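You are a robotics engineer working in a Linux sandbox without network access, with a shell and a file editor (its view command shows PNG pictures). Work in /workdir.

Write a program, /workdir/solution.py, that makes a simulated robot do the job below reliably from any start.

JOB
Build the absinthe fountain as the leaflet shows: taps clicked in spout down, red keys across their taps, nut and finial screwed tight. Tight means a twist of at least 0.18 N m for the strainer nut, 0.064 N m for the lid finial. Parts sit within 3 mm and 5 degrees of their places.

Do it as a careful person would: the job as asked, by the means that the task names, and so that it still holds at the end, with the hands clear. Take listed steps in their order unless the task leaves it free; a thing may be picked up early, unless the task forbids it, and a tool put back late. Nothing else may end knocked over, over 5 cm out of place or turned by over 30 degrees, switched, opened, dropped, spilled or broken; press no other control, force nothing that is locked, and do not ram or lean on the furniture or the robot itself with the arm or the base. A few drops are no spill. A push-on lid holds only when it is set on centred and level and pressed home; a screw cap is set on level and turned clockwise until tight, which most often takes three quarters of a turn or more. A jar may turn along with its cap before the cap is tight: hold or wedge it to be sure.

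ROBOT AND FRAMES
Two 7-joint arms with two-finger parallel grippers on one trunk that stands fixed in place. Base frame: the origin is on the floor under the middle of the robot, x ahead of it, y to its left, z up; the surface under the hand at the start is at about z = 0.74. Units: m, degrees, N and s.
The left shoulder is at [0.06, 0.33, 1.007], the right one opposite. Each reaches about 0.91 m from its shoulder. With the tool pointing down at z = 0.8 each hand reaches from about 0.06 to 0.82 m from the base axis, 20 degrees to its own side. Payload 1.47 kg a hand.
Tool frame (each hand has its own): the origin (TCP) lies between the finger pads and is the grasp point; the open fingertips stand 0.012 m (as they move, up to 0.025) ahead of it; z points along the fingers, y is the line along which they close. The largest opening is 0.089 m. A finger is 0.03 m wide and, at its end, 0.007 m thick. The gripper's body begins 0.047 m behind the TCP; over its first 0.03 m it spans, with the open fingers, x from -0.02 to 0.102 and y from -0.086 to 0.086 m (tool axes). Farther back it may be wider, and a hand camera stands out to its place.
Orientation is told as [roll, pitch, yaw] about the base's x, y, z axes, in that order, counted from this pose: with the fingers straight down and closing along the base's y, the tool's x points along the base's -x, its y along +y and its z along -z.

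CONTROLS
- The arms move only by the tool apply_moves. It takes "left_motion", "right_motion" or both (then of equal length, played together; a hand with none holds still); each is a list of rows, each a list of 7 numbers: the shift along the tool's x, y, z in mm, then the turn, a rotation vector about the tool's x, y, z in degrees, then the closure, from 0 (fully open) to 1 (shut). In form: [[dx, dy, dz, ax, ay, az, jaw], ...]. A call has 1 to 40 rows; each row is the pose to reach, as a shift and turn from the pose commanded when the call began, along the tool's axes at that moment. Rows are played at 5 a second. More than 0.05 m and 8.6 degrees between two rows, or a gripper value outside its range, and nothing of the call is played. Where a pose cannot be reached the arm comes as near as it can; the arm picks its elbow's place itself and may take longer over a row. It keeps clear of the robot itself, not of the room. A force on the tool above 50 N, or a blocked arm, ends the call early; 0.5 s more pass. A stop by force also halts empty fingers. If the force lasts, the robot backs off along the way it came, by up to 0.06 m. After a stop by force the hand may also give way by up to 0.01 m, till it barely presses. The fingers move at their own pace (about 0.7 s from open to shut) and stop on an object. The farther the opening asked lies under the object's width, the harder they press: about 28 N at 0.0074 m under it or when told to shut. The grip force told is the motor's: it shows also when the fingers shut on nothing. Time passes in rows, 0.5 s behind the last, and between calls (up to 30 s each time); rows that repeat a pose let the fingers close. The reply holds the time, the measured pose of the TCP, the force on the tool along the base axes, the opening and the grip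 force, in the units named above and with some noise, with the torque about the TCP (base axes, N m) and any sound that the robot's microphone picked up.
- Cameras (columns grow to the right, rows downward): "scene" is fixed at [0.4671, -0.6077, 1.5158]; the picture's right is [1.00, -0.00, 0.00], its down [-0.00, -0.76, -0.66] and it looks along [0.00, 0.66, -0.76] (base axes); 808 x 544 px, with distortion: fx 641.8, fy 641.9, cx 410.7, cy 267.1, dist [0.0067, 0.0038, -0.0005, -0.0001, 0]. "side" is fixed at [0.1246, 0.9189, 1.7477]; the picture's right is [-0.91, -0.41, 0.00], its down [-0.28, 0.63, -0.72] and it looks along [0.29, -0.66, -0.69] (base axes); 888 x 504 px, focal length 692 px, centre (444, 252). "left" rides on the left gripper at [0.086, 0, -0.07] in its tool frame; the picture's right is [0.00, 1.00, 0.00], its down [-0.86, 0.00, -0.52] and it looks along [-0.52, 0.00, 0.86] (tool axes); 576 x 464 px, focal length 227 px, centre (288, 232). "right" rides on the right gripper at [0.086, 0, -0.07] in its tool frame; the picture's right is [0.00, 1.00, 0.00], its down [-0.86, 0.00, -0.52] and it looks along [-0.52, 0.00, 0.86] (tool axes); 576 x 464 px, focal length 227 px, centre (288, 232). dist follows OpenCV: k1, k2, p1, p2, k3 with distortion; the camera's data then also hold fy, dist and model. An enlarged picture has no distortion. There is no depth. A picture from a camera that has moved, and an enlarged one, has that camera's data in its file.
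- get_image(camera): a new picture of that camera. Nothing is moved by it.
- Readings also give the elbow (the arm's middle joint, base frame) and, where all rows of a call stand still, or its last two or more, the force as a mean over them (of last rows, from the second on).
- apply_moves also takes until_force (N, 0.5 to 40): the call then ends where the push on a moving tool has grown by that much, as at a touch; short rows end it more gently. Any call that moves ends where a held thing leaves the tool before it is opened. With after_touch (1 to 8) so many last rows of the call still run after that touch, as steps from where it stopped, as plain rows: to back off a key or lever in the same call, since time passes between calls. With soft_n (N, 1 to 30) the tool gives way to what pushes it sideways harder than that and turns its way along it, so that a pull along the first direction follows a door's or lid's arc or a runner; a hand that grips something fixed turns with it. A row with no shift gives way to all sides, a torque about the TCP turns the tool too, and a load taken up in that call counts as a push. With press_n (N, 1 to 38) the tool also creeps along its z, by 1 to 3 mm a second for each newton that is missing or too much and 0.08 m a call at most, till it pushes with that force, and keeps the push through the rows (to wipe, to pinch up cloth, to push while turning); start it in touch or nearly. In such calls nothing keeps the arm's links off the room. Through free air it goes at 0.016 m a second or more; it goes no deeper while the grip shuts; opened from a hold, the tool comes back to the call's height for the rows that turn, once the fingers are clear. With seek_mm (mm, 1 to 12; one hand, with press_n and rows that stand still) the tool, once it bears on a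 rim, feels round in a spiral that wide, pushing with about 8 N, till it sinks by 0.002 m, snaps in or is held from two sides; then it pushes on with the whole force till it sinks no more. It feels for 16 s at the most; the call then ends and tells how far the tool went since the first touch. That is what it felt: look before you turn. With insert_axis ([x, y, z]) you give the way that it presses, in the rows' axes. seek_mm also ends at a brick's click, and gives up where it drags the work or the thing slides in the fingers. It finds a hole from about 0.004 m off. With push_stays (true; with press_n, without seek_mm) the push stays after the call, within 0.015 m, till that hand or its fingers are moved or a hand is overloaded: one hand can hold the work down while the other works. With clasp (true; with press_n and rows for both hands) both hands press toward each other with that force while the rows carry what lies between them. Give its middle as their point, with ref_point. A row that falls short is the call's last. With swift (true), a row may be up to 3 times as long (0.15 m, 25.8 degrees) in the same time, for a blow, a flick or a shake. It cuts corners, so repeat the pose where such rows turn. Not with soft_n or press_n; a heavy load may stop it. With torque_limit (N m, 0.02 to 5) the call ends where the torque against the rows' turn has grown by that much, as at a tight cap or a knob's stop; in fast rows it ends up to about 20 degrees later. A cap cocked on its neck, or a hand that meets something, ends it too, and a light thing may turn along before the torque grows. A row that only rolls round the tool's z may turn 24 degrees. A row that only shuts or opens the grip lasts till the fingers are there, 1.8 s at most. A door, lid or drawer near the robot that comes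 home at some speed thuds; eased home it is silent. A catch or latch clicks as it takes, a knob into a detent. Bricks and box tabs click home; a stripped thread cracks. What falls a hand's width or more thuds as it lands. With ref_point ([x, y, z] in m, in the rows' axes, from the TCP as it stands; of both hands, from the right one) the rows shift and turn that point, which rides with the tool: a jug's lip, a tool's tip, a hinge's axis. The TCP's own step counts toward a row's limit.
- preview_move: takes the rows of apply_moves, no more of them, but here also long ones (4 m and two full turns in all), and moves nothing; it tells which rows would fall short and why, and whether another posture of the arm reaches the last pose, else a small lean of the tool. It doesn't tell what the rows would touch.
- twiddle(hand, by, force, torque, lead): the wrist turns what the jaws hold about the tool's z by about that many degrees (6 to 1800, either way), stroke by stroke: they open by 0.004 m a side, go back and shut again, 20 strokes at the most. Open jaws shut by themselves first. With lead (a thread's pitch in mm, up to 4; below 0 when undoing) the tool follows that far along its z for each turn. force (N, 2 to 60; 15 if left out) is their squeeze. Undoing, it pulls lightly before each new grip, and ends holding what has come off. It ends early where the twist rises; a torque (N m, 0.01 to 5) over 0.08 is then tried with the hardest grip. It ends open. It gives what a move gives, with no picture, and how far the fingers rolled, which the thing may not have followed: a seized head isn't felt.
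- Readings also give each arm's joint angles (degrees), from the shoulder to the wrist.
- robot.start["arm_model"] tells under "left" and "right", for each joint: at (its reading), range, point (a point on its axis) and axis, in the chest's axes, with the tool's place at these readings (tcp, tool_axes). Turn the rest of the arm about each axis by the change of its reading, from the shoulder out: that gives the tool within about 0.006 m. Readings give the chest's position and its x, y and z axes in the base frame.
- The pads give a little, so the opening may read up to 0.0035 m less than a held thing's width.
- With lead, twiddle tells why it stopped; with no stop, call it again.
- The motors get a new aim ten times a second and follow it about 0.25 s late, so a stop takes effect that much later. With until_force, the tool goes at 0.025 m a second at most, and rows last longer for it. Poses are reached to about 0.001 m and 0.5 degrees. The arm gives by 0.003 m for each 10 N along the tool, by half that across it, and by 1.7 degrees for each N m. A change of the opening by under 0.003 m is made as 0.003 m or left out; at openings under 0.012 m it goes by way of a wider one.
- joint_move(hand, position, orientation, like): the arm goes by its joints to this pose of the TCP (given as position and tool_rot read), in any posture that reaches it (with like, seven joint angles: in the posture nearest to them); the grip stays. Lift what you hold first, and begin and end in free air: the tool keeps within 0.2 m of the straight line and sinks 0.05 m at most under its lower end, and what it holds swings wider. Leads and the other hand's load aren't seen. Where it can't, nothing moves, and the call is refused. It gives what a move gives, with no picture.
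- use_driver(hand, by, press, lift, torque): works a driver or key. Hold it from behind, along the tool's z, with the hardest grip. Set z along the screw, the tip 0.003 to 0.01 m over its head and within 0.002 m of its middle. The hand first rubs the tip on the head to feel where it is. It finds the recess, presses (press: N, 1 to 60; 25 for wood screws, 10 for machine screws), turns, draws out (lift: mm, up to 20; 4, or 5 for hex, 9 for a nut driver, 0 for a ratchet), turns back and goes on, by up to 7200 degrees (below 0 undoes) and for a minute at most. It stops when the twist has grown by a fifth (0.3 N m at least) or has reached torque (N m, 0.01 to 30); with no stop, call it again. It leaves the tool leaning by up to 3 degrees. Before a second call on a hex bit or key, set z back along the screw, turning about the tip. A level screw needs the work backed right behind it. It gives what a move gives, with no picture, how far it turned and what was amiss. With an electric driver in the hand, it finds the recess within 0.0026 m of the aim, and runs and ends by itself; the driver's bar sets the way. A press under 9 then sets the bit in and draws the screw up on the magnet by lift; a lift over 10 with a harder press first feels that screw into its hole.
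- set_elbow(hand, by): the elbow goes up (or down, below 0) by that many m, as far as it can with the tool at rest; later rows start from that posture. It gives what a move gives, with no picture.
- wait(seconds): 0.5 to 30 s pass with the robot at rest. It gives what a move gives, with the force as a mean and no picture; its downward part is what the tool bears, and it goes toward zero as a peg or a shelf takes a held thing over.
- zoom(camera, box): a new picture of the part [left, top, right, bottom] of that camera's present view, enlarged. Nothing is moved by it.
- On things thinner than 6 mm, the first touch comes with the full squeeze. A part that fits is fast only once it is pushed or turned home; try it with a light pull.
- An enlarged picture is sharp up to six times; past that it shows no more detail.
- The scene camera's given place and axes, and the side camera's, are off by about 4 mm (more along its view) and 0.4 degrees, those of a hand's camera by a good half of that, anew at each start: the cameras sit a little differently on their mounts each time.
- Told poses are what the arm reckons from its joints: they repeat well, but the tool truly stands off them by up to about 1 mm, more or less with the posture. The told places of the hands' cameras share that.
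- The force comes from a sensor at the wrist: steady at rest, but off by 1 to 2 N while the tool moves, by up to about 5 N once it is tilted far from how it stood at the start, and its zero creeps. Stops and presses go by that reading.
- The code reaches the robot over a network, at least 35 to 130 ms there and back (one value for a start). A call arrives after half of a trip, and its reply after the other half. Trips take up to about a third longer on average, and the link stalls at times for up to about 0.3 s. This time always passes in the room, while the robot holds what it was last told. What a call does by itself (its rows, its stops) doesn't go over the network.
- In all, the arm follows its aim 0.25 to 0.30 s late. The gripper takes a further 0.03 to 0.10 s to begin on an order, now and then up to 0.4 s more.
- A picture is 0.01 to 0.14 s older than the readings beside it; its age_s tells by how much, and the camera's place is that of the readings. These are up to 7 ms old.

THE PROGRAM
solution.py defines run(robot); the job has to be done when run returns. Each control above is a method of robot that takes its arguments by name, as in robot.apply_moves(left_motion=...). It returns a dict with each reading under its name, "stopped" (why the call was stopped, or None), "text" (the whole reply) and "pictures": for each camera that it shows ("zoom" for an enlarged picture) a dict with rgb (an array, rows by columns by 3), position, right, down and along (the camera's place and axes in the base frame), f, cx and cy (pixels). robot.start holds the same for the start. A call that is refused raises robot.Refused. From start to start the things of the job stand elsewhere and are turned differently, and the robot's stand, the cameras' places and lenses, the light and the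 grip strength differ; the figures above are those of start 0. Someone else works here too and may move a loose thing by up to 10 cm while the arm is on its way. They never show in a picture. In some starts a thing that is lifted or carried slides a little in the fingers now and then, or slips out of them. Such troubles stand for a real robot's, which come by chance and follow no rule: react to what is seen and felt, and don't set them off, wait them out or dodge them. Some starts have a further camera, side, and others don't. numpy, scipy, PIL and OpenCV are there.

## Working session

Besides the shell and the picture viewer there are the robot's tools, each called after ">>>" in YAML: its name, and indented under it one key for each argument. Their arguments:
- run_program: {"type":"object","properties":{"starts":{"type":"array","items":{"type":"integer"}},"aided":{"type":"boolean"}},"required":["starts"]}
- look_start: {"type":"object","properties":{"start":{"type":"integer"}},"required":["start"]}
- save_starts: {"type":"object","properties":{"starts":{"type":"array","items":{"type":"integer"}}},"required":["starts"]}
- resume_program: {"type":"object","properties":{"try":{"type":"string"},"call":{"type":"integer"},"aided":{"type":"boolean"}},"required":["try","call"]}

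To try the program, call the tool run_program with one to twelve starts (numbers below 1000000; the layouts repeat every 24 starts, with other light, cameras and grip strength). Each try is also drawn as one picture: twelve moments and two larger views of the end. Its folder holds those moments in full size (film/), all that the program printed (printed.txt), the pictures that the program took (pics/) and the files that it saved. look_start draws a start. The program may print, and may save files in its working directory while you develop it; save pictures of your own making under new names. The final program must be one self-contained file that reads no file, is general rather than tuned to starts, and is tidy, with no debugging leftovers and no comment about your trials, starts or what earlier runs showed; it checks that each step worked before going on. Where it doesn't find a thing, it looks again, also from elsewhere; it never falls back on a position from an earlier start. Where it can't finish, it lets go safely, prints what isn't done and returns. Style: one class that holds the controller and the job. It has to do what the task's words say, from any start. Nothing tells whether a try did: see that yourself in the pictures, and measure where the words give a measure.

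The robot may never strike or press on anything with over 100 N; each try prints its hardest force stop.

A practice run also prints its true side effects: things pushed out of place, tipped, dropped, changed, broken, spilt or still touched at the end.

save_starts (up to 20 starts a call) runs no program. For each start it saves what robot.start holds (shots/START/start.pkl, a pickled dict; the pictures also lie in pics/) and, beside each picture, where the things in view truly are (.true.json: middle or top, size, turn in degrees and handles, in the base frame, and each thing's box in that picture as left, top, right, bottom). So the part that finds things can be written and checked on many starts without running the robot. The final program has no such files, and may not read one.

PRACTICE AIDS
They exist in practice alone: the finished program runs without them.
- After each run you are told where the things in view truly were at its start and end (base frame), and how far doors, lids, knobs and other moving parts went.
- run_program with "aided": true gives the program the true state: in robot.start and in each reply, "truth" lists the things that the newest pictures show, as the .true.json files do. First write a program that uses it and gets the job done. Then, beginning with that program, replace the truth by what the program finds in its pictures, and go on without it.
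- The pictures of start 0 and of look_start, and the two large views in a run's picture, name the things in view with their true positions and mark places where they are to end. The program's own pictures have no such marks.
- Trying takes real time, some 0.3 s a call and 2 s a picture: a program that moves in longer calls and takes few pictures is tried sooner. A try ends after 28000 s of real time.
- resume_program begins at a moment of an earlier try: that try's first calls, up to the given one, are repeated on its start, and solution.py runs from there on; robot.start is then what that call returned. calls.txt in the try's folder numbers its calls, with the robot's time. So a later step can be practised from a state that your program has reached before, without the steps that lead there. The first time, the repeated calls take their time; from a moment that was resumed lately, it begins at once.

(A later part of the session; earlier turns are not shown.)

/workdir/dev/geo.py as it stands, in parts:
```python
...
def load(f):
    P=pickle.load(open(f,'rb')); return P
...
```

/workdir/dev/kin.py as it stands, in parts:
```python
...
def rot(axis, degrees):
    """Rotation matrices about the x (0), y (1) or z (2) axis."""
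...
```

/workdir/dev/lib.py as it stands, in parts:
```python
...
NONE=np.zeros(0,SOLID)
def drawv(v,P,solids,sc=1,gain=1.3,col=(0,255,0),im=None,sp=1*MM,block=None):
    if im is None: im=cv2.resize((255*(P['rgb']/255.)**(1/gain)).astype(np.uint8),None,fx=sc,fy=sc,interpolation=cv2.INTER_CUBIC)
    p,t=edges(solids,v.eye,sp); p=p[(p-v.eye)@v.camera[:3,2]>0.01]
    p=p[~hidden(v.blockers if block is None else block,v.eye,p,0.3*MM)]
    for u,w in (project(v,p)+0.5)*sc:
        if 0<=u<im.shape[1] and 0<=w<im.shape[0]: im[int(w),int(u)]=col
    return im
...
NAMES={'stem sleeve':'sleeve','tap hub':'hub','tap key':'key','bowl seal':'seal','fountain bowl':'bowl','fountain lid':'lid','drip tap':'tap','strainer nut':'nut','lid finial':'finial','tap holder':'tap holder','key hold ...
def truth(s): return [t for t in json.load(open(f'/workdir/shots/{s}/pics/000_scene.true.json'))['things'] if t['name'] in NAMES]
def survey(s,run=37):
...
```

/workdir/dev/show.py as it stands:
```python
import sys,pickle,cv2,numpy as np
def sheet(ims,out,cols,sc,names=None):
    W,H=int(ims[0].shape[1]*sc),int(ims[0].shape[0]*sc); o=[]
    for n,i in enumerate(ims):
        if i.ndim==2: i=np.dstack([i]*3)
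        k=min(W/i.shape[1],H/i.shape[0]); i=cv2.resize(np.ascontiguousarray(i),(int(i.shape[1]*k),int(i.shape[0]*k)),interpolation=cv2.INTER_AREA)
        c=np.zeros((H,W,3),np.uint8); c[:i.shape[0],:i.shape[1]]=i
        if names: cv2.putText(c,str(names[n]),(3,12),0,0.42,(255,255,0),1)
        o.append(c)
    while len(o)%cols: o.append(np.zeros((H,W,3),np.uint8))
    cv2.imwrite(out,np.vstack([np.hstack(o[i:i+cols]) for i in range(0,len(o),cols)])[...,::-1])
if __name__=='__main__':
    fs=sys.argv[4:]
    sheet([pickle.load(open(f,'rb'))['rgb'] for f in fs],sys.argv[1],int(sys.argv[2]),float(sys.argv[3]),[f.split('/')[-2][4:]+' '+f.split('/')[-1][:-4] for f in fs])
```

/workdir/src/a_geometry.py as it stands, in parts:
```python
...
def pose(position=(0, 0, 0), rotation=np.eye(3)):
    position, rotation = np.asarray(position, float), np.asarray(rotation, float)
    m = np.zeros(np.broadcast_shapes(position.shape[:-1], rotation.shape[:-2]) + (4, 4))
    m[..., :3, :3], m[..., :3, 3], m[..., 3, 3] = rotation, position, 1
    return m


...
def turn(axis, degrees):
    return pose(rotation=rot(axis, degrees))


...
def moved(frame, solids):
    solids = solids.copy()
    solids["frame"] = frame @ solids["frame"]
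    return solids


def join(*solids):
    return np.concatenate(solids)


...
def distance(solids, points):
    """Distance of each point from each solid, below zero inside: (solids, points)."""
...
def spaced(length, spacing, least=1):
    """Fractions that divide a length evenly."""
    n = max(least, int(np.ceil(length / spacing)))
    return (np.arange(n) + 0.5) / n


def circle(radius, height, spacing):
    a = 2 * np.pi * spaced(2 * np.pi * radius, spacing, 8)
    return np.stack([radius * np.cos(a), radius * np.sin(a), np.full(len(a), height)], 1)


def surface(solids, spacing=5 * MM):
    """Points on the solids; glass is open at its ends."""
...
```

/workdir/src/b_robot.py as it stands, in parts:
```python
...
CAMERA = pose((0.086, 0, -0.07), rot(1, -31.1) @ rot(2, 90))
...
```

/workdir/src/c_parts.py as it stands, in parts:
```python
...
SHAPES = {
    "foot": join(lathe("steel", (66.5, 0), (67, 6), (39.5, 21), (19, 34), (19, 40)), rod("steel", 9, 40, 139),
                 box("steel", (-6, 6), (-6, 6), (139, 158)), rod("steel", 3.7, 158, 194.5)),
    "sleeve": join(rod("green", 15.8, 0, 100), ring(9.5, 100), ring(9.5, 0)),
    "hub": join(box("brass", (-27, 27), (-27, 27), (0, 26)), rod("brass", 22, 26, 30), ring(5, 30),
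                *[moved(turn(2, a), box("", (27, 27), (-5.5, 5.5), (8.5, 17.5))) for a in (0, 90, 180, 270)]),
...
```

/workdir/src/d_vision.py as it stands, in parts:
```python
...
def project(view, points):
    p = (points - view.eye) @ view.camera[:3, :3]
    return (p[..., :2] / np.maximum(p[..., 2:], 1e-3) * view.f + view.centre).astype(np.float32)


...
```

```bash
cd /workdir && cat dev/t.py dev/y.py dev/e30.py dev/mk.sh && head -c 2600 tmp/m.txt && ls runs/037_start0 shots/0 shots/0/pics
```

```text
from lib import *
im=np.zeros((900,1200,3),np.uint8); im2=np.zeros((900,600,3),np.uint8)
col={'sleeve':(0,255,0),'hub':(255,200,0),'key':(255,0,0),'seal':(90,90,255),'bowl':(0,160,160),'lid':(255,255,255),'nut':(255,255,120),'finial':(255,150,0),'wood':(150,80,40),'tap':(255,0,255)}
rng=np.random.default_rng(0)
for s in range(8):
    for v,P in survey(s):
        c=v.colours; m=(c[...,0]>0.12)&(c[...,0]<0.6)&(c[...,1]<-0.1)&(c[...,1]>-0.7)&(c[...,2]>2.3); w=np.median(c[m],0); print(s,np.round(w,2),end='; ')
        D={'wood':c[m][rng.integers(0,m.sum(),500)]}
        for t in truth(s):
            k=NAMES[t['name']]
            if 'holder' in k: continue
            r={'sleeve':(10,10,40),'hub':(18,18,10),'key':(1,1,1),'seal':(13,13,1),'bowl':(30,30,30),'lid':(30,30,1),'nut':(7,7,5),'finial':(6,6,5),'tap':(2,2,2)}[k]
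            p=np.array(t['centre'])+rng.uniform(-1,1,(60,3))*r*MM+Z*{'key':.01,'lid':-.01,'tap':.004}.get(k,0)
            p=p[in_picture(v,p)&~hidden(v.blockers,v.eye,p,.003)]
            D[k]=np.vstack([D.get(k,np.zeros((0,3))),sample(c,project(v,p))])
        for k,d in D.items():
            for a,b,l in d-w:
                cv2.circle(im,(int(500+a*400),int(350-b*400)),0,col[k],-1)
                if k in('seal','lid','tap','wood','sleeve','bowl'): cv2.circle(im2,(int(400+a*300),int(350-l*400)),0,col[k],-1)
    print()
for g in np.arange(-1,1.6,.25):
    cv2.putText(im,f'{g}',(int(500+g*400),12),0,.4,(0,255,255)); cv2.putText(im,f'{g}',(0,int(350-g*400)),0,.4,(0,255,255)); cv2.putText(im2,f'{g}',(0,int(350-g*400)),0,.4,(0,255,255)); cv2.putText(im2,f'{g}',(int(400+g*300),12),0,.35,(0,255,255))
    im[::4,int(500+g*400)]=70; im[np.clip(int(350-g*400),0,899),::4]=70
cv2.imwrite('/workdir/tmp/s1.png',np.hstack([im,im2])[...,::-1])
import cv2, pickle, math
from scipy.spatial.transform import Rotation as Rot
R0=np.diag([-1.,1.,-1.]); UP=np.array([0,0,1.])
def Qy(yaw,pitch=0): return rot(2,yaw)@rot(1,pitch)@R0
def at(pt,Q,d): return np.array(pt,float)-Q[:,2]*d
def sh(T,d): T=T.copy(); T[:3,3]+=d; return T
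def spin(T,C,deg,dz=0): return pose(C+UP*dz,rot(2,deg))@pose(-C)@T
class Y:
    def __init__(s,robot,jaw):
        s.r=robot; s.last=robot.start; s.jaw=jaw; s.aim={h:s.tool(h) for h in HANDS}; s.n=0
    def tool(s,h): return pose(s.last[h+'_position'],Rot.from_euler('xyz',s.last[h+'_tool_rot'],degrees=True).as_matrix()@R0)
    def play(s,h,rows,say=True,**kw):
        inv=np.linalg.inv(s.aim[h]); m=[[float(v) for v in [*(inv@T)[:3,3]*1000,*Rot.from_matrix((inv@T)[:3,:3]).as_rotvec(degrees=True),j]] for T,j in rows]
        s.last=s.r.apply_moves(**{h+'_motion':m},**kw); s.aim[h]=rows[-1][0]; s.jaw[h]=rows[-1][1]
        if say: s.say(h)
        if s.last['stopped'] or 'press_n' in kw:
            T=s.tool(h); f=T[:3,:3].T@s.last[h+'_ft_force']; s.aim[h]=T@pose(-f*[0.00015,0.00015,0.0003])
        return s.last
    def go(s,h,*way,step=0.04,turn=8.,hold=0,**kw):
        rows=[];T=s.aim[h]
        for U in way:
            rv=Rot.from_matrix(T[:3,:3].T@U[:3,:3]).as_rotvec(); d=U[:3,3]-T[:3,3]
            n=max(1,math.ceil(max(np.linalg.norm(d)/step,np.degrees(np.linalg.norm(rv))/turn)))
            rows+=[(pose(T[:3,3]+d*i/n,T[:3,:3]@Rot.from_rotvec(rv*i/n).as_matrix()),s.jaw[h]) for i in range(1,n+1)]; T=U
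        rows+=[rows[-1]]*hold
        for i in range(0,len(rows),40):
            if s.play(h,rows[i:i+40],**kw)['stopped']: break
    def grip(s,h,w,say=True): s.play(h,[(s.aim[h],float(np.clip(1-w/0.0887,0,1)))]*2,say=say)
    def say(s,h):
        L=s.last; T=s.tool(h)
        print(f"{L['clock']} {h[0]} z={T[2,3]:.4f} e={np.round((T[:3,3]-s.aim[h][:3,3])*1000,1)} a={np.round(Rot.from_matrix(T[:3,:3]@s.aim[h][:3,:3].T).as_rotvec(degrees=True),1)} F={L[h+'_ft_force']} M={L[h+'_moment']} w={L[h+'_grip_width']}",(L['stopped'] or '')[:getattr(s,'sl',60)],*[l[:200] for l in L['text'].split('\n')[19:] if not l.startswith(('chest','left','right','stopped in'))])
    def hop(s,h,T,K=1):
        S=np.array([0.06,0.33*SIDE[h],1.007]); n,q,e=inverse(h,S,T[None],2.)
        ok=((q>JOINT_LOW+5)&(q<JOINT_HIGH-5)).all(1); q,e=q[ok],e[ok]
        like=q[np.argmin(-e[:,2]*300+np.abs(q[:,4])*0.3+np.maximum(0,np.abs(q[:,6])-130))]
        s.last=s.r.joint_move(hand=h,position=[float(v) for v in T[:3,3]],orientation=[float(v) for v in Rot.from_matrix(T[:3,:3]@R0).as_euler('xyz',degrees=True)],like=[float(v) for v in like]); s.aim[h]=T; s.say(h)
    def look(s,h,pt,dist,Q): return pose(np.array(pt)-Q@(np.array([0.086,0,-0.07])+dist*np.array([-0.517,0,0.856])),Q)
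    def pic(s,cam,name,pt=None,half=None):
        box=None
        if pt is not None:
            if cam in HANDS:
                T=s.tool(cam); Q=T[:3,:3]; c=T[:3,3]+Q@[0.086,0,-0.07]; A=Q@[-0.517,0,0.856]; Rr=Q[:,1]; D=np.cross(A,Rr); f=227.1; cx,cy=288,232; W,H=576,464
            else:
                P=s.r.get_image(camera=cam)['pictures'][cam]; c=P['position'];A=P['along'];Rr=P['right'];D=P['down'];f=P['f'];cx=P['cx'];cy=P['cy'];H,W=P['rgb'].shape[:2]
            d=np.array(pt)-c; z=d@A; u=cx+f*(d@Rr)/z; v=cy+f*(d@D)/z; hw=min(f*half/z,W/2-1);hh=hw*H/W;u=np.clip(u,hw,W-hw);v=np.clip(v,hh,H-hh);box=[u-hw,v-hh,u+hw,v+hh]
        r=s.r.zoom(camera=cam,box=[float(b) for b in box]) if box is not None else s.r.get_image(camera=cam)
        P=dict(r['pictures']['zoom' if box is not None else cam]); cv2.imwrite(f'x_{name}.png',P['rgb'][...,::-1])
        P['read']={k:v for k,v in s.last.items() if k not in('pictures','text')}; P['box']=box; P['cam']=cam
        pickle.dump(P,open(f'x_{name}.pkl','wb')); return P
import time
def run(robot):
    y=Y(robot,{'left':0.,'right':0.}); t0=time.time()
    y.say=lambda h:None
    def zoom(h,name,box):
        P=dict(robot.zoom(camera=h,box=box)['pictures']['zoom']); P['read']={k:v for k,v in y.last.items() if k not in('pictures','text')}; P['cam']=h; P['box']=box
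        pickle.dump(P,open(f'x_{name}.pkl','wb'))
    park={h:pose([0.36,0.48*SIDE[h],1.1],Qy(180+20*SIDE[h],10)) for h in HANDS}
    for h in HANDS: y.hop(h,park[h])
    for h in HANDS:
        s=SIDE[h]
        for i,(x,yy) in enumerate([(0.48,0.25*s),(0.74,0.25*s),(0.62 if h=='left' else 0.5,0.04*s)]):
            yaw=np.degrees(np.arctan2(yy-0.33*s,x-0.06))
            y.hop(h,y.look(h,[x,yy,0.74],0.36,Qy(180+yaw,31)))
            zoom(h,f's{h[0]}{i}',[0,0,576,464])
            if i==1:
                zoom(h,f'f{h[0]}0',[150,250,270,347]); zoom(h,f'f{h[0]}1',[306,250,426,347])
        y.hop(h,park[h])
    print('clock',y.last['clock'],'real',time.time()-t0)
#!/bin/bash
cat /workdir/dev/kin.py /workdir/dev/y.py /workdir/dev/$1 > /workdir/solution.py
== 0 ['scene', 'right', 'left', 'side'] [0.4227, 0.1883, 1.0295] [0.4207, -0.193, 1.0562] [0.0, 0.0, 0.0] [-0.0001, -0.0001, 1.0069] [1.0, 0.0004, 0.0]
   scene [ 0.4671 -0.6077  1.5158] 641.8 (544, 808, 3) 227.1 (464, 576, 3) None
     bowl seal [0.542, -0.246, 0.744] [0.042, 0.042, 0.008] -179.0 0 [0.74, 0.748] {}
     drip tap [0.418, 0.281, 0.761] [0.019, 0.03, 0.09] -84.0 90 [0.746, 0.776] {}
     drip tap [0.424, 0.229, 0.761] [0.019, 0.03, 0.09] -84.0 90 [0.746, 0.776] {}
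     drip tap [0.429, 0.177, 0.761] [0.019, 0.03, 0.09] -84.0 90 [0.746, 0.776] {}
     drip tap [0.434, 0.126, 0.761] [0.019, 0.03, 0.09] -84.0 90 [0.746, 0.776] {}
     fountain bowl [0.7, 0.233, 0.782] [0.104, 0.104, 0.085] -132.0 0 [0.74, 0.825] {}
     fountain lid [0.547, 0.33, 0.765] [0.108, 0.108, 0.051] 90.0 0 [0.74, 0.791] {}
     lid finial [0.653, -0.169, 0.751] [0.023, 0.023, 0.033] 165.0 100 [0.733, 0.768] {}
     stem sleeve [0.747, 0.102, 0.79] [0.032, 0.032, 0.1] -127.0 0 [0.74, 0.84] {}
     strainer nut [0.523, -0.067, 0.752] [0.026, 0.026, 0.068] -173.0 88 [0.738, 0.767] {}
     tap holder [0.432, 0.204, 0.748] [0.21, 0.06, 0.016] -84.0 0 [0.74, 0.756] {}
     tap hub [0.734, -0.205, 0.755] [0.054, 0.054, 0.03] 86.0 0 [0.74, 0.77] {}
     tap key [0.375, -0.135, 0.756] [0.024, 0.015, 0.032] 171.0 0 [0.74, 0.772] {}
     tap key [0.484, -0.231, 0.756] [0.024, 0.015, 0.032] -24.0 0 [0.74, 0.772] {}
     tap key [0.496, 0.023, 0.756] [0.024, 0.015, 0.032] -84.0 0 [0.74, 0.772] {}
     tap key [0.716, 0.025, 0.756] [0.024, 0.015, 0.032] 16.0 0 [0.74, 0.772] {}
== 1 ['scene', 'right', 'left', 'side'] [0.383, 0.0811, 1.0572] [0.3636, -0.2859, 1.1004] [0.0, 0.0, 0.0] [0.0001, 0.0001, 1.007] [1.0, 0.0004, 0.0]
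   scene [ 0.0394 -0.7705  1.1551] 694.2 (544, 808, 3) 227.1 (464, 576, 3) None
     bowl seal [0.572, -0.321, 0.744] [0.042, 0.042, 0.008] 132.0 0 [0.74, 0.748] {}
     drip tap [0.418, 0.15, 0.761] [0.019, 0.03, 0.09] -89.0 90 [0.746, 0.776] {}
     drip tap [0.419, 0.046, 0.761] [0.019, 0.03, 0.09] -89.0 90 [0.746, 0.776] {}
     drip tap [0.419, 0.098, 0.761] [0.019, 0.03, 0.09] -89.0 90 [0.746, 0.776] {}
     drip tap [0.42, -0.006, 0.761] [0.019, 0.03, 0.09] -89.0 90 [0.746, 0.776] {}
     fountain bowl [0.625, 0.091, 0.782] [0.104, 0.104, 0.085] 80.0 0 [0.74, 0.825] {}
     fountain lid [0.631, 0.269, 0.765] [0.108, 0.108, 0.051] 161.0 0 [0.74, 0.791] {}
     lid finial [0.684, -0.259, 0.751] [0.023, 0.023, 0.033] -122.0 100 [0.733, 0.768] {}
     stem sleeve [0.758, -0.152, 0.79] [0.032, 0.032, 0.1] -146.0 0 [0.74, 0.84] {}
     strainer nut [0.768, -0.0runs/037_start0:
calls.txt
film
film.png
pics
printed.txt
solution.py
x_fl0.pkl
x_fl1.pkl
x_fr0.pkl
x_fr1.pkl
x_sl0.pkl
x_sl1.pkl
x_sl2.pkl
x_sr0.pkl
x_sr1.pkl
x_sr2.pkl

shots/0:
pics
start.pkl

shots/0/pics:
000_left.json
000_left.png
000_left.true.json
000_right.json
000_right.png
000_right.true.json
000_scene.json
000_scene.png
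000_scene.true.json
000_side.json
000_side.png
000_side.true.json
```

View /workdir/start0/pics/000_scene.png

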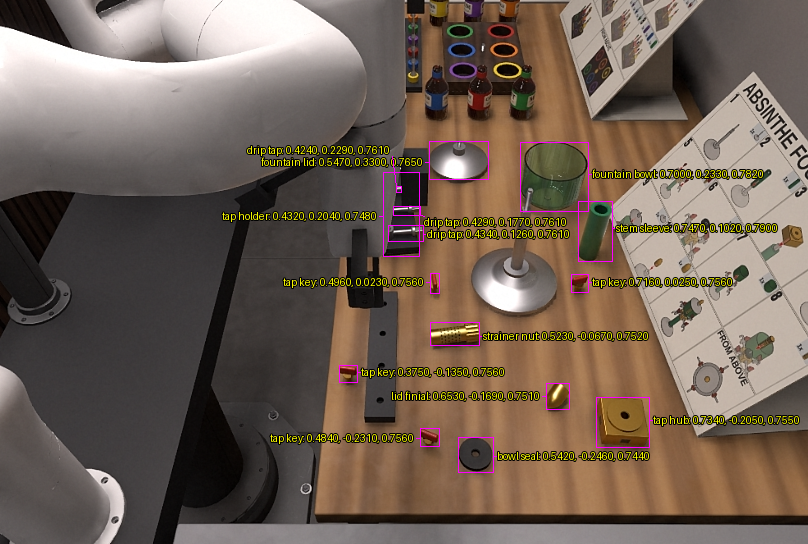

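```bash
cd /workdir && python3 dev/show.py tmp/s1.png 3 0.85 runs/037_start1/x_s*.pkl runs/037_start4/x_s*.pkl && python3 - <<'E'
import sys; sys.path.insert(0,'dev')
from lib import *
for s in range(14):
    T=truth(s); print(s,' '.join(f"{NAMES[t['name']][:5]}{'H' if 'holder' in t['name'] else ''}({t['centre'][0]*100:.0f},{t['centre'][1]*100:.0f}{'' if NAMES[t['name']] not in('key','sleeve','hub','nut','finial','lid','bowl') else ',z%.0f'%((t['centre'][2]-.74)*1000)})" for t in T if NAMES[t['name']]!='tap'))
print(json.load(open('shots/0/pics/000_scene.true.json')).keys(), T[0])
E
```

```text
0 sleev(75,10,z50) hub(73,-20,z15) key(48,-23,z16) key(38,-14,z16) key(72,2,z16) key(50,2,z16) seal(54,-25) bowl(70,23,z42) lid(55,33,z25) nut(52,-7,z12) finia(65,-17,z11) tap hH(43,20)
1 sleev(76,-15,z50) hub(52,-19,z15) key(36,-27,z16) key(47,-39,z16) key(52,-26,z16) key(66,-17,z16) seal(57,-32) bowl(62,9,z42) lid(63,27,z25) nut(77,-8,z12) finia(68,-26,z11) tap hH(42,7)
2 sleev(81,-3,z50) hub(64,-22,z15) key(65,-29,z16) key(51,-35,z16) key(79,-9,z16) key(42,-22,z16) seal(77,-29) bowl(73,11,z42) lid(68,27,z25) nut(55,-16,z12) finia(73,-22,z11) key hH(47,-20)
3 sleev(70,9,z50) hub(72,-17,z15) key(38,-33,z16) key(47,-32,z16) key(50,-6,z16) key(47,-20,z16) seal(77,-28) bowl(71,19,z42) lid(57,19,z25) nut(58,-24,z12) finia(49,-15,z11) tap hH(42,12)
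4 sleev(76,8,z50) hub(72,-26,z15) key(56,-11,z16) key(50,9,z16) key(69,-13,z16) key(49,-13,z16) seal(58,-18) bowl(68,24,z42) lid(55,34,z25) nut(72,-5,z12) finia(66,-7,z11) tap hH(44,22)
5 sleev(67,-18,z50) hub(60,-21,z15) key(49,-16,z16) key(48,-24,z16) key(55,3,z16) key(73,-11,z16) seal(70,-29) bowl(67,9,z42) lid(64,22,z25) nut(41,-36,z12) finia(73,-4,z11) tap hH(43,12)
6 sleev(59,-31,z50) hub(66,10,z15) key(79,-21,z16) key(81,-32,z16) key(53,-31,z22) key(85,-22,z16) seal(60,-13) bowl(81,17,z42) lid(65,28,z25) nut(68,-21,z12) finia(68,-27,z11) key hH(53,-23)
7 sleev(77,-12,z50) hub(70,-6,z15) key(41,10,z16) key(63,-9,z16) key(60,-16,z16) key(75,-23,z16) seal(65,-16) bowl(76,25,z42) lid(57,41,z25) nut(88,-20,z12) finia(42,-0,z11) tap hH(49,20)
8 sleev(64,-3,z50) hub(64,-12,z15) key(52,-8,z16) key(69,-24,z16) key(68,-19,z16) key(50,9,z16) seal(88,-8) bowl(68,29,z42) lid(55,25,z25) nut(74,4,z12) finia(71,-10,z11) tap hH(42,24)
9 sleev(58,-17,z50) hub(50,-9,z15) key(42,-30,z16) key(49,-25,z16) key(54,-23,z16) key(57,-11,z16) seal(67,-17) bowl(68,17,z42) lid(54,24,z25) nut(74,-11,z12) finia(74,-30,z11) key hH(42,-14)
10 sleev(66,-23,z50) hub(54,-15,z15) key(62,-14,z16) key(36,-21,z16) key(62,-24,z16) key(38,-15,z16) seal(53,-24) bowl(73,17,z42) lid(57,18,z25) nut(51,-6,z12) finia(52,5,z11)
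11 sleev(72,-6,z50) hub(60,2,z15) key(59,-13,z16) key(86,2,z16) key(64,-5,z16) key(59,-9,z16) seal(59,-21) bowl(82,34,z42) lid(67,28,z25) nut(80,-15,z12) finia(68,-14,z11) tap hH(53,20)
12 sleev(77,-16,z50) hub(63,-10,z15) key(82,4,z16) key(85,-22,z16) key(49,-27,z16) key(57,6,z16) seal(56,-19) bowl(74,22,z42) lid(60,28,z25) nut(63,-24,z12) finia(77,9,z11) tap hH(48,15)
13 sleev(76,-36,z50) hub(75,-13,z15) key(36,-18,z16) key(69,-17,z16) key(52,-14,z16) key(51,-18,z16) seal(48,-27) bowl(71,14,z42) lid(54,27,z25) nut(62,-29,z12) finia(44,-35,z11) tap hH(47,5)
dict_keys(['time_s', 'things']) {'name': 'stem sleeve', 'centre': [0.758, -0.362, 0.79], 'size': [0.032, 0.032, 0.1], 'yaw': -139.0, 'tilt': 0, 'foot_top_z': [0.74, 0.84], 'box': [610, 208, 652, 252]}
```

View /workdir/tmp/s1.png

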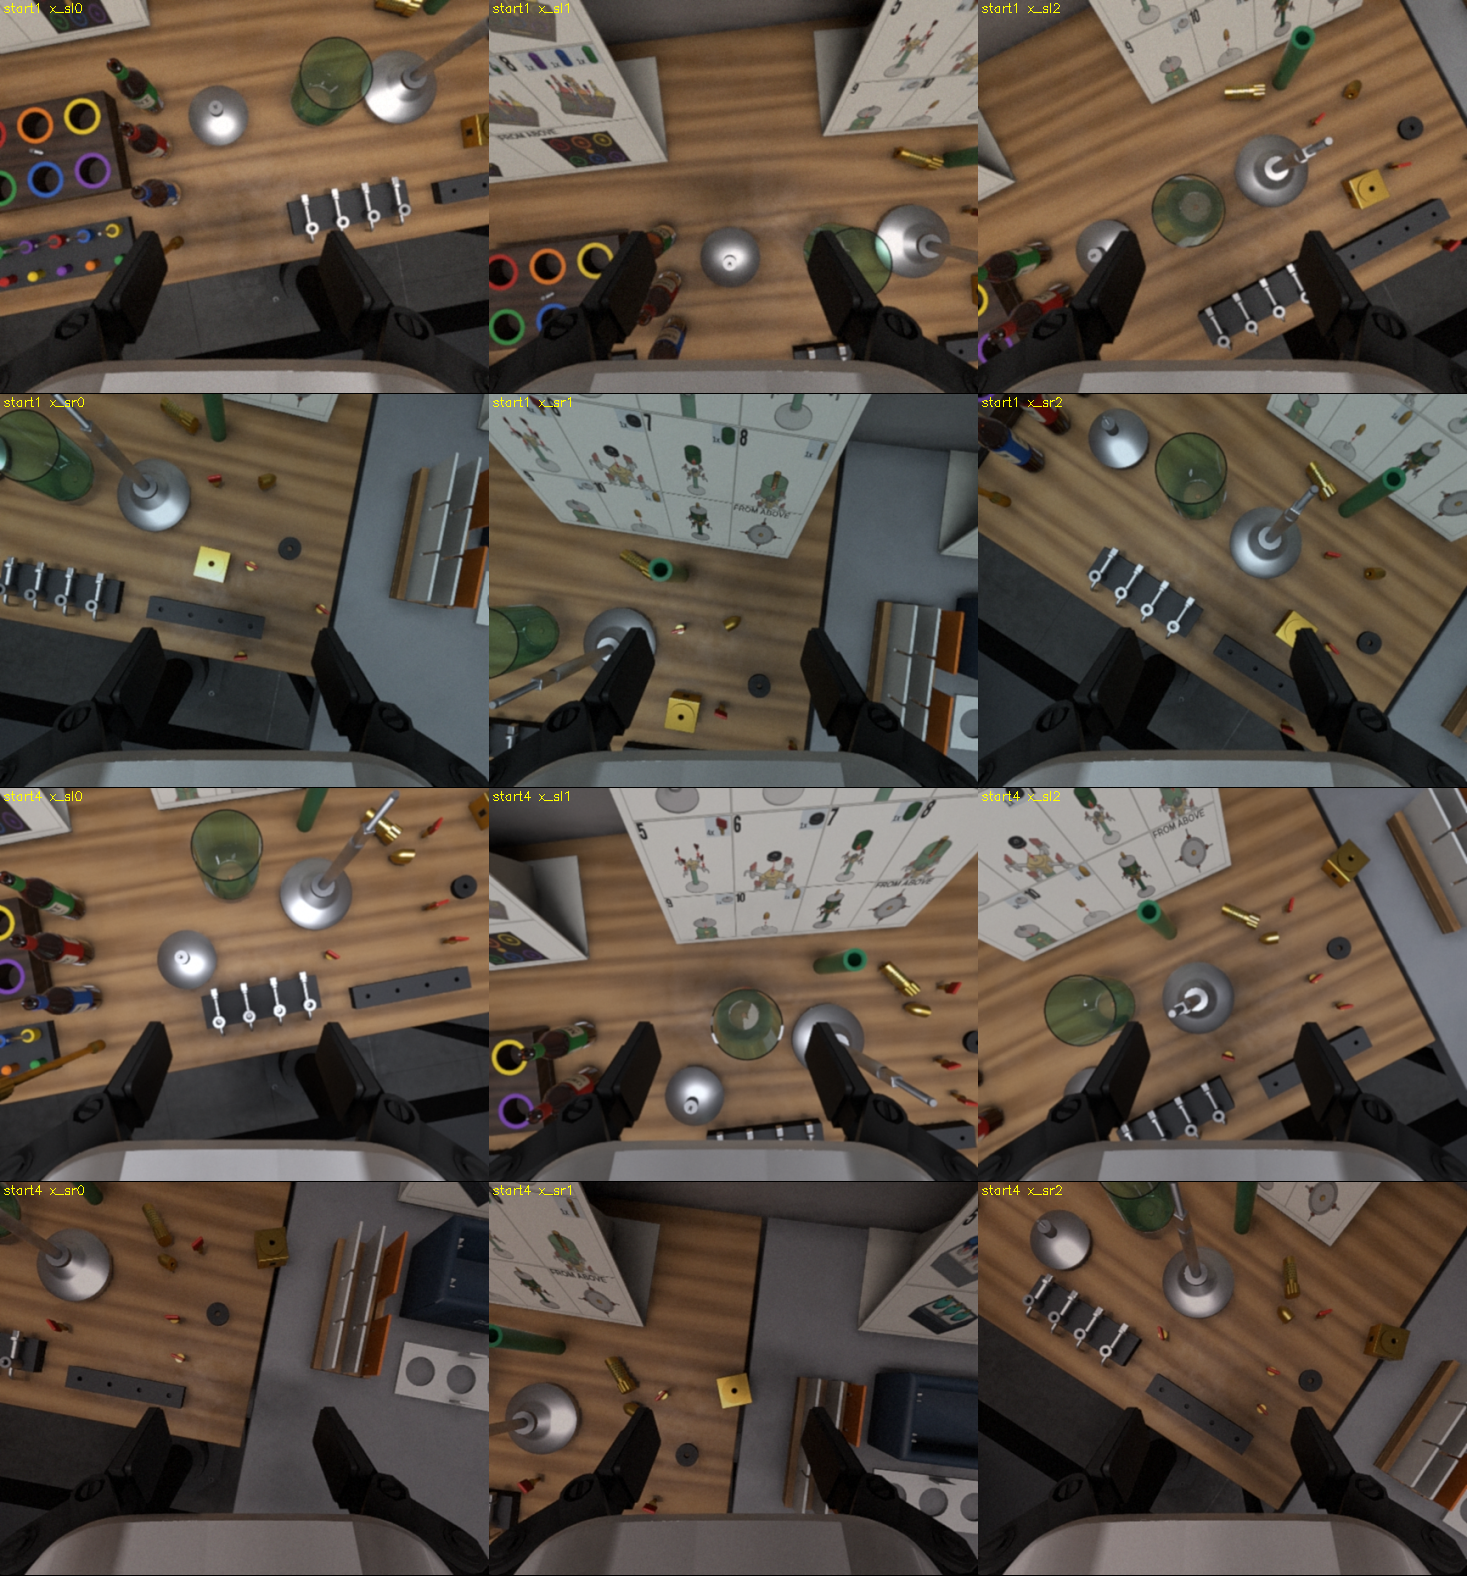

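```bash
cd /workdir && cat >> src/c_parts.py <<'E'

# How each kind may stand or lie: its turn from upright, and its height (mm) where it sits in a holder.
UPRIGHT = np.eye(4)
RESTS = {
    "foot": [(UPRIGHT, 0)],
    "bowl": [(UPRIGHT, 0)],
    "lid": [(UPRIGHT, 0)],
    "sleeve": [(UPRIGHT, 0), (turn(1, 90), 0)],
    "hub": [(UPRIGHT, 0), (turn(1, 90), 0), (turn(1, 180), 0)],
    "nut": [(turn(1, 88), 0), (UPRIGHT, 0), (turn(1, 180), 0)],
    "tap": [(UPRIGHT, 6.3), (turn(0, 90), 0), (turn(0, -90), 0)],
    "tap holder": [(UPRIGHT, 0)],
    "key holder": [(UPRIGHT, 0)],
    "seal": [(UPRIGHT, 0)],
    "key": [(UPRIGHT, 0), (UPRIGHT, 6), (turn(0, 104), 0)],
    "finial": [(turn(1, 100), 0), (UPRIGHT, 0)],
}
COUNT = {"tap": 4, "key": 4}


def resting(kind, rest):
    """The pose of a kind that rests with its middle over the origin."""
    turned, height = rest
    points = surface(moved(turned, SHAPES[kind]), 2 * MM)
    low, high = points.min(0), points.max(0)
    return pose((-(low[0] + high[0]) / 2, -(low[1] + high[1]) / 2, height * MM - low[2])) @ turned
E
cat > src/d_wide.py <<'E'


# ---------------------------------------------------------------- finding things by colour in wide pictures

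# Typical colours as they differ from the table's wood: log red/green, log blue/green, brightness.
PALETTE = {
    "wood": [(0, 0, 0), (0, 0, -0.25), (-0.05, 0.1, 0.1), (0.05, -0.08, -0.1)],
    "steel": [(-0.27, 0.32, -0.1), (-0.27, 0.32, 0.4), (-0.18, 0.24, 0)],
    "black": [(-0.27, 0.32, -0.45), (-0.27, 0.32, -1), (-0.15, 0.22, -0.6)],
    "brass": [(-0.22, 0.05, 0.45), (-0.1, -0.2, 0.25), (-0.03, -0.35, -0.2), (0.1, -0.7, -0.2), (0.25, -1, -0.3)],
    "red": [(0.3, 0.1, -0.1), (0.8, 0.1, -0.3)],
    "green": [(-0.22, -0.02, -0.15), (-0.4, 0.1, -0.25), (-0.7, -0.1, -0.4)],
}
COLOUR = {name: i for i, name in enumerate(PALETTE)}
COLOUR["glass"] = COLOUR["green"]


def classify(view):
    """Each pixel's share in each colour of the palette."""
    red, blue, light = np.moveaxis(view.colours, -1, 0)
    brown = (red > 0.08) & (red < 0.6) & (blue < -0.1) & (blue > -0.7) & (light > 2.2)
    colours = view.colours - (np.median(view.colours[brown], axis=0) if brown.any() else 0)
    gaps = np.dstack([np.min([(((colours - sample) / (0.07, 0.1, 0.2)) ** 2).sum(-1) for sample in samples], 0)
                      for samples in PALETTE.values()])
    shares = np.exp((gaps.min(-1, keepdims=True) - gaps) / 2)
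    return (shares / shares.sum(-1, keepdims=True)).astype(np.float32)


def uncovered(view, solids):
    """One where the picture shows none of the solids, zero on them and at its border."""
    mask = np.zeros(view.colours.shape[:2], np.uint8)
    mask[2:-2, 2:-2] = 1
    for solid in solids[(solids["size"] > 0).all(1)]:
        points = surface(solid[None], 10 * MM)
        points = points[(points - view.eye) @ view.camera[:3, 2] > 5 * MM]
        if len(points):
            cv2.fillConvexPoly(mask, cv2.convexHull(np.rint(project(view, points)).astype(np.int32)), 0)
    return mask


def poll(views, points, colours):
    """For each view, how much the points show these colours, and whether it sees them at all."""
    shares, seen = [], []
    for view in views:
        height, width = view.open.shape
        u, v = np.moveaxis(np.clip(project(view, points) + 0.5, 0, (width - 1, height - 1)).astype(int), -1, 0)
        seen.append(view.open[v, u])
        shares.append(view.shares[v, u, colours] * seen[-1])
    return np.array(shares), np.array(seen)


def template(solids):
    """Coloured points inside resting solids, and points on the table round them."""
    solids = solids[(solids["size"] > 0).all(1)]
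    skin = surface(solids)
    cloud = np.random.default_rng(0).uniform(skin.min(0), skin.max(0), (4000, 3))
    depth = distance(solids, cloud)
    inside = np.nonzero(depth.min(0) < -MM)[0][:40]
    directions = circle(1, 0, 0.25)
    rim = skin[(skin @ directions.T).argmax(0)] * (1, 1, 0) + directions * 5 * MM
    lengths = np.r_[0, np.cumsum(np.linalg.norm(np.roll(rim, -1, 0) - rim, axis=1))]
    around = [np.interp(spaced(24, 1) * lengths[-1], lengths[:-1], rim[:, i], period=lengths[-1]) for i in range(3)]
    return Record(inside=cloud[inside], around=np.stack(around, 1), raised=skin[:, 2].min() > 3 * MM,
                  colours=np.array([COLOUR[c] for c in solids["colour"][depth.argmin(0)[inside]]]))


def likeness(views, shape, places):
    """How much the views look as if the template stood at each of the places, from 0 to 1."""
    def spread(points):
        return points @ places[:, :3, :3].transpose(0, 2, 1) + places[:, None, :3, 3]

    shares, seen = poll(views, spread(shape.inside), shape.colours)
    filled = shares.sum((0, 2)) / (seen.sum((0, 2)) + 0.3 * len(shape.inside))
    shares, seen = poll(views, spread(shape.around), COLOUR["wood"])
    if shape.raised:
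        shares = shares + poll(views, spread(shape.around), COLOUR["black"])[0]
    return filled * (shares.max(0).sum(1) + 1) / (seen.max(0).sum(1) + 2)


def search(views, kind, table, area):
    """The likeliest poses of a kind within the area (x and y limits), best first: (likeness, pose)."""
    found = []
    for rest in RESTS[kind]:
        lying = resting(kind, rest)
        shape = template(moved(lying, SHAPES[kind]))
        reach = np.linalg.norm(shape.around, axis=1)
        step = np.clip(reach.min() / 5, 2 * MM, 5 * MM)
        grid = np.stack(np.meshgrid(np.arange(*area[0], step), np.arange(*area[1], step), [table]), -1).reshape(-1, 3)
        core = np.linalg.norm(shape.inside[:, :2], axis=1).argmin()
        shares, seen = poll(views, grid + shape.inside[core] * Z, shape.colours[core])
        grid = grid[shares.sum(0) > 0.3 * seen.sum(0)]
        wood = poll(views, grid[:, None] + circle(reach.max(), 0, 1), COLOUR["wood"])[0].max(0)
        grid = grid[wood.mean(1) > 0.3]
        if len(grid):
            yaws = np.arange(0, 360, 10 if np.ptp(reach) > 3 * MM else 360)
            scores = np.array([likeness(views, shape, pose(grid, rot(2, yaw))) for yaw in yaws])
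            best, turned = scores.max(0), yaws[scores.argmax(0)]
            while best.max() > 0.15:
                i = best.argmax()
                found.append((best[i], pose(grid[i], rot(2, turned[i])) @ lying))
                best = best * (np.linalg.norm(grid - grid[i], axis=1) > 1.5 * reach.min())
    return sorted(found, key=lambda entry: -entry[0])
E
cat > dev/t.py <<'E'
from lib import *
import time
ims=[]
for s in map(int,sys.argv[1:]):
    VP=survey(s); views=[v for v,P in VP]
    for v,P in VP:
        v.shares=classify(v); T=v.camera@np.linalg.inv(CAMERA); v.open=uncovered(v,v.blockers); v.open[-45:]=0
    tr=truth(s); out=[]; allsol=NONE; t0=time.time()
    for k in RESTS:
        t1=time.time(); f=search(views,k,0.74,((0.25,1.0),(-0.55,0.55))); got=[]; rest=[]
        for sc,T in f:
            c=surface(moved(T,SHAPES[k])); c=(c.max(0)+c.min(0))/2
            if any(np.linalg.norm((c-g)[:2])<0.025 for g in got): continue
            if len(got)<COUNT.get(k,1):
                got.append(c); S=moved(T,SHAPES[k]); allsol=join(allsol,S)
                d=[np.linalg.norm((np.array(t['centre'])-c)[:2])*1000 for t in tr if NAMES[t['name']]==k]
                out.append(f"{k}:{sc:.2f}"+(f"({min(d):.0f})" if d else ''))
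                for v in views: v.open&=uncovered(v,S)
            else: out.append(f"[{sc:.2f}]"); break
    print(s,' '.join(out),f'{time.time()-t0:.1f}s')
    for v,P in (VP[2],VP[5]): ims.append(drawv(v,P,allsol,sp=2*MM))
    if len(ims)==2:
        pal=np.array([(150,100,60),(220,220,220),(40,40,40),(255,220,0),(255,0,0),(0,200,0)]); ims.append(((VP[0][0].shares@pal)*(0.5+0.5*VP[0][0].open[...,None])).astype(np.uint8))
sheet(ims[:6],'tmp/s1.png',3,1)
E
python3 dev/t.py 0 1 2 3 4 5 6 7
```

```text
0 foot:0.78 [0.64] bowl:0.73(9) [0.34] lid:0.78(2) [0.47] sleeve:0.86(1) [0.36] hub:0.88(1) [0.58] nut:0.75(3) [0.55] tap:0.74(599) tap:0.74(611) tap:0.74(623) tap:0.72(586) [0.68] tap holder:0.37(8) [0.33] key holder:0.37 [0.32] seal:0.52(3) [0.35] key:0.78(2) key:0.77(1) key:0.68(3) key:0.63(1) [0.60] finial:0.85(7) [0.56] 47.7s
1 foot:0.75 [0.64] bowl:0.77(8) [0.32] lid:0.79(1) [0.43] sleeve:0.86(2) [0.40] hub:0.85(0) [0.61] nut:0.79(3) [0.63] tap:0.64(6) tap:0.63(8) tap:0.63(20) tap:0.63(19) [0.62] tap holder:0.34(272) [0.33] key holder:0.28 [0.28] seal:0.60(5) [0.29] key:0.73(2) key:0.71(1) key:0.65(3) key:0.65(4) [0.64] finial:0.83(0) [0.72] 54.9s
2 foot:0.76 [0.67] bowl:0.79(6) [0.35] lid:0.81(2) [0.46] sleeve:0.86(2) [0.47] hub:0.75(5) [0.62] nut:0.82(2) [0.57] tap:0.66(3) tap:0.65(17) tap:0.63(20) tap:0.63(463) [0.63] tap holder:0.38 [0.29] key holder:0.34(0) [0.32] seal:0.68(2) [0.38] key:0.81(1) key:0.79(2) key:0.77(1) key:0.73(0) [0.58] finial:0.87(2) [0.57] 76.8s
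3 foot:0.78 [0.67] bowl:0.75(10) [0.46] lid:0.81(2) [0.46] sleeve:0.83(4) [0.65] hub:0.86(1) [0.65] nut:0.83(5) [0.62] tap:0.74(553) tap:0.61(1) tap:0.61(8) tap:0.61(18) [0.59] tap holder:0.34(3) [0.31] key holder:0.34 [0.31] seal:0.69(1) [0.36] key:0.76(1) key:0.64(479) key:0.63(2) key:0.52(1) [0.45] finial:0.87(5) [0.50] 75.2s
4 foot:0.76 [0.66] bowl:0.71(13) [0.33] lid:0.78(6) [0.46] sleeve:0.87(0) [0.53] hub:0.74(1) [0.62] nut:0.82(3) [0.66] tap:0.78(553) tap:0.77(564) tap:0.76(581) tap:0.67(22) [0.67] tap holder:0.38(5) [0.31] key holder:0.32 [0.32] seal:0.59(3) [0.29] key:0.81(2) key:0.77(1) key:0.76(0) key:0.73(1) [0.63] finial:0.84(2) [0.63] 62.0s
5 foot:0.74 [0.64] bowl:0.78(4) [0.25] lid:0.80(2) [0.47] sleeve:0.76(1) [0.32] hub:0.86(4) [0.55] nut:0.68(3) [0.67] tap:0.64(6) tap:0.62(510) tap:0.61(20) tap:0.61(500) [0.60] tap holder:0.34(339) [0.34] key holder:0.31 [0.30] seal:0.64(5) [0.41] key:0.79(2) key:0.77(2) key:0.69(1) key:0.66(2) [0.63] finial:0.86(4) [0.72] 65.1s
6 foot:0.76 [0.67] bowl:0.76(12) [0.32] lid:0.79(2) [0.43] sleeve:0.84(1) [0.56] hub:0.87(3) [0.65] nut:0.85(1) [0.65] tap:0.68(4) tap:0.65(271) tap:0.64(4) tap:0.64(23) [0.63] tap holder:0.43 [0.32] key holder:0.34(8) [0.29] seal:0.53(3) [0.42] key:0.81(0) key:0.79(3) key:0.75(1) key:0.60(589) [0.47] finial:0.85(3) [0.81] 73.8s
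7 foot:0.76 [0.65] bowl:0.67(18) [0.35] lid:0.77(2) [0.47] sleeve:0.87(2) [0.56] hub:0.89(1) [0.63] nut:0.76(1) [0.55] tap:0.79(530) tap:0.78(542) tap:0.75(559) tap:0.74(574) [0.65] tap holder:0.35(5) [0.32] key holder:0.37 [0.31] seal:0.60(4) [0.31] key:0.78(1) key:0.77(1) key:0.77(1) key:0.76(2) [0.57] finial:0.81(0) [0.62] 64.3s
```

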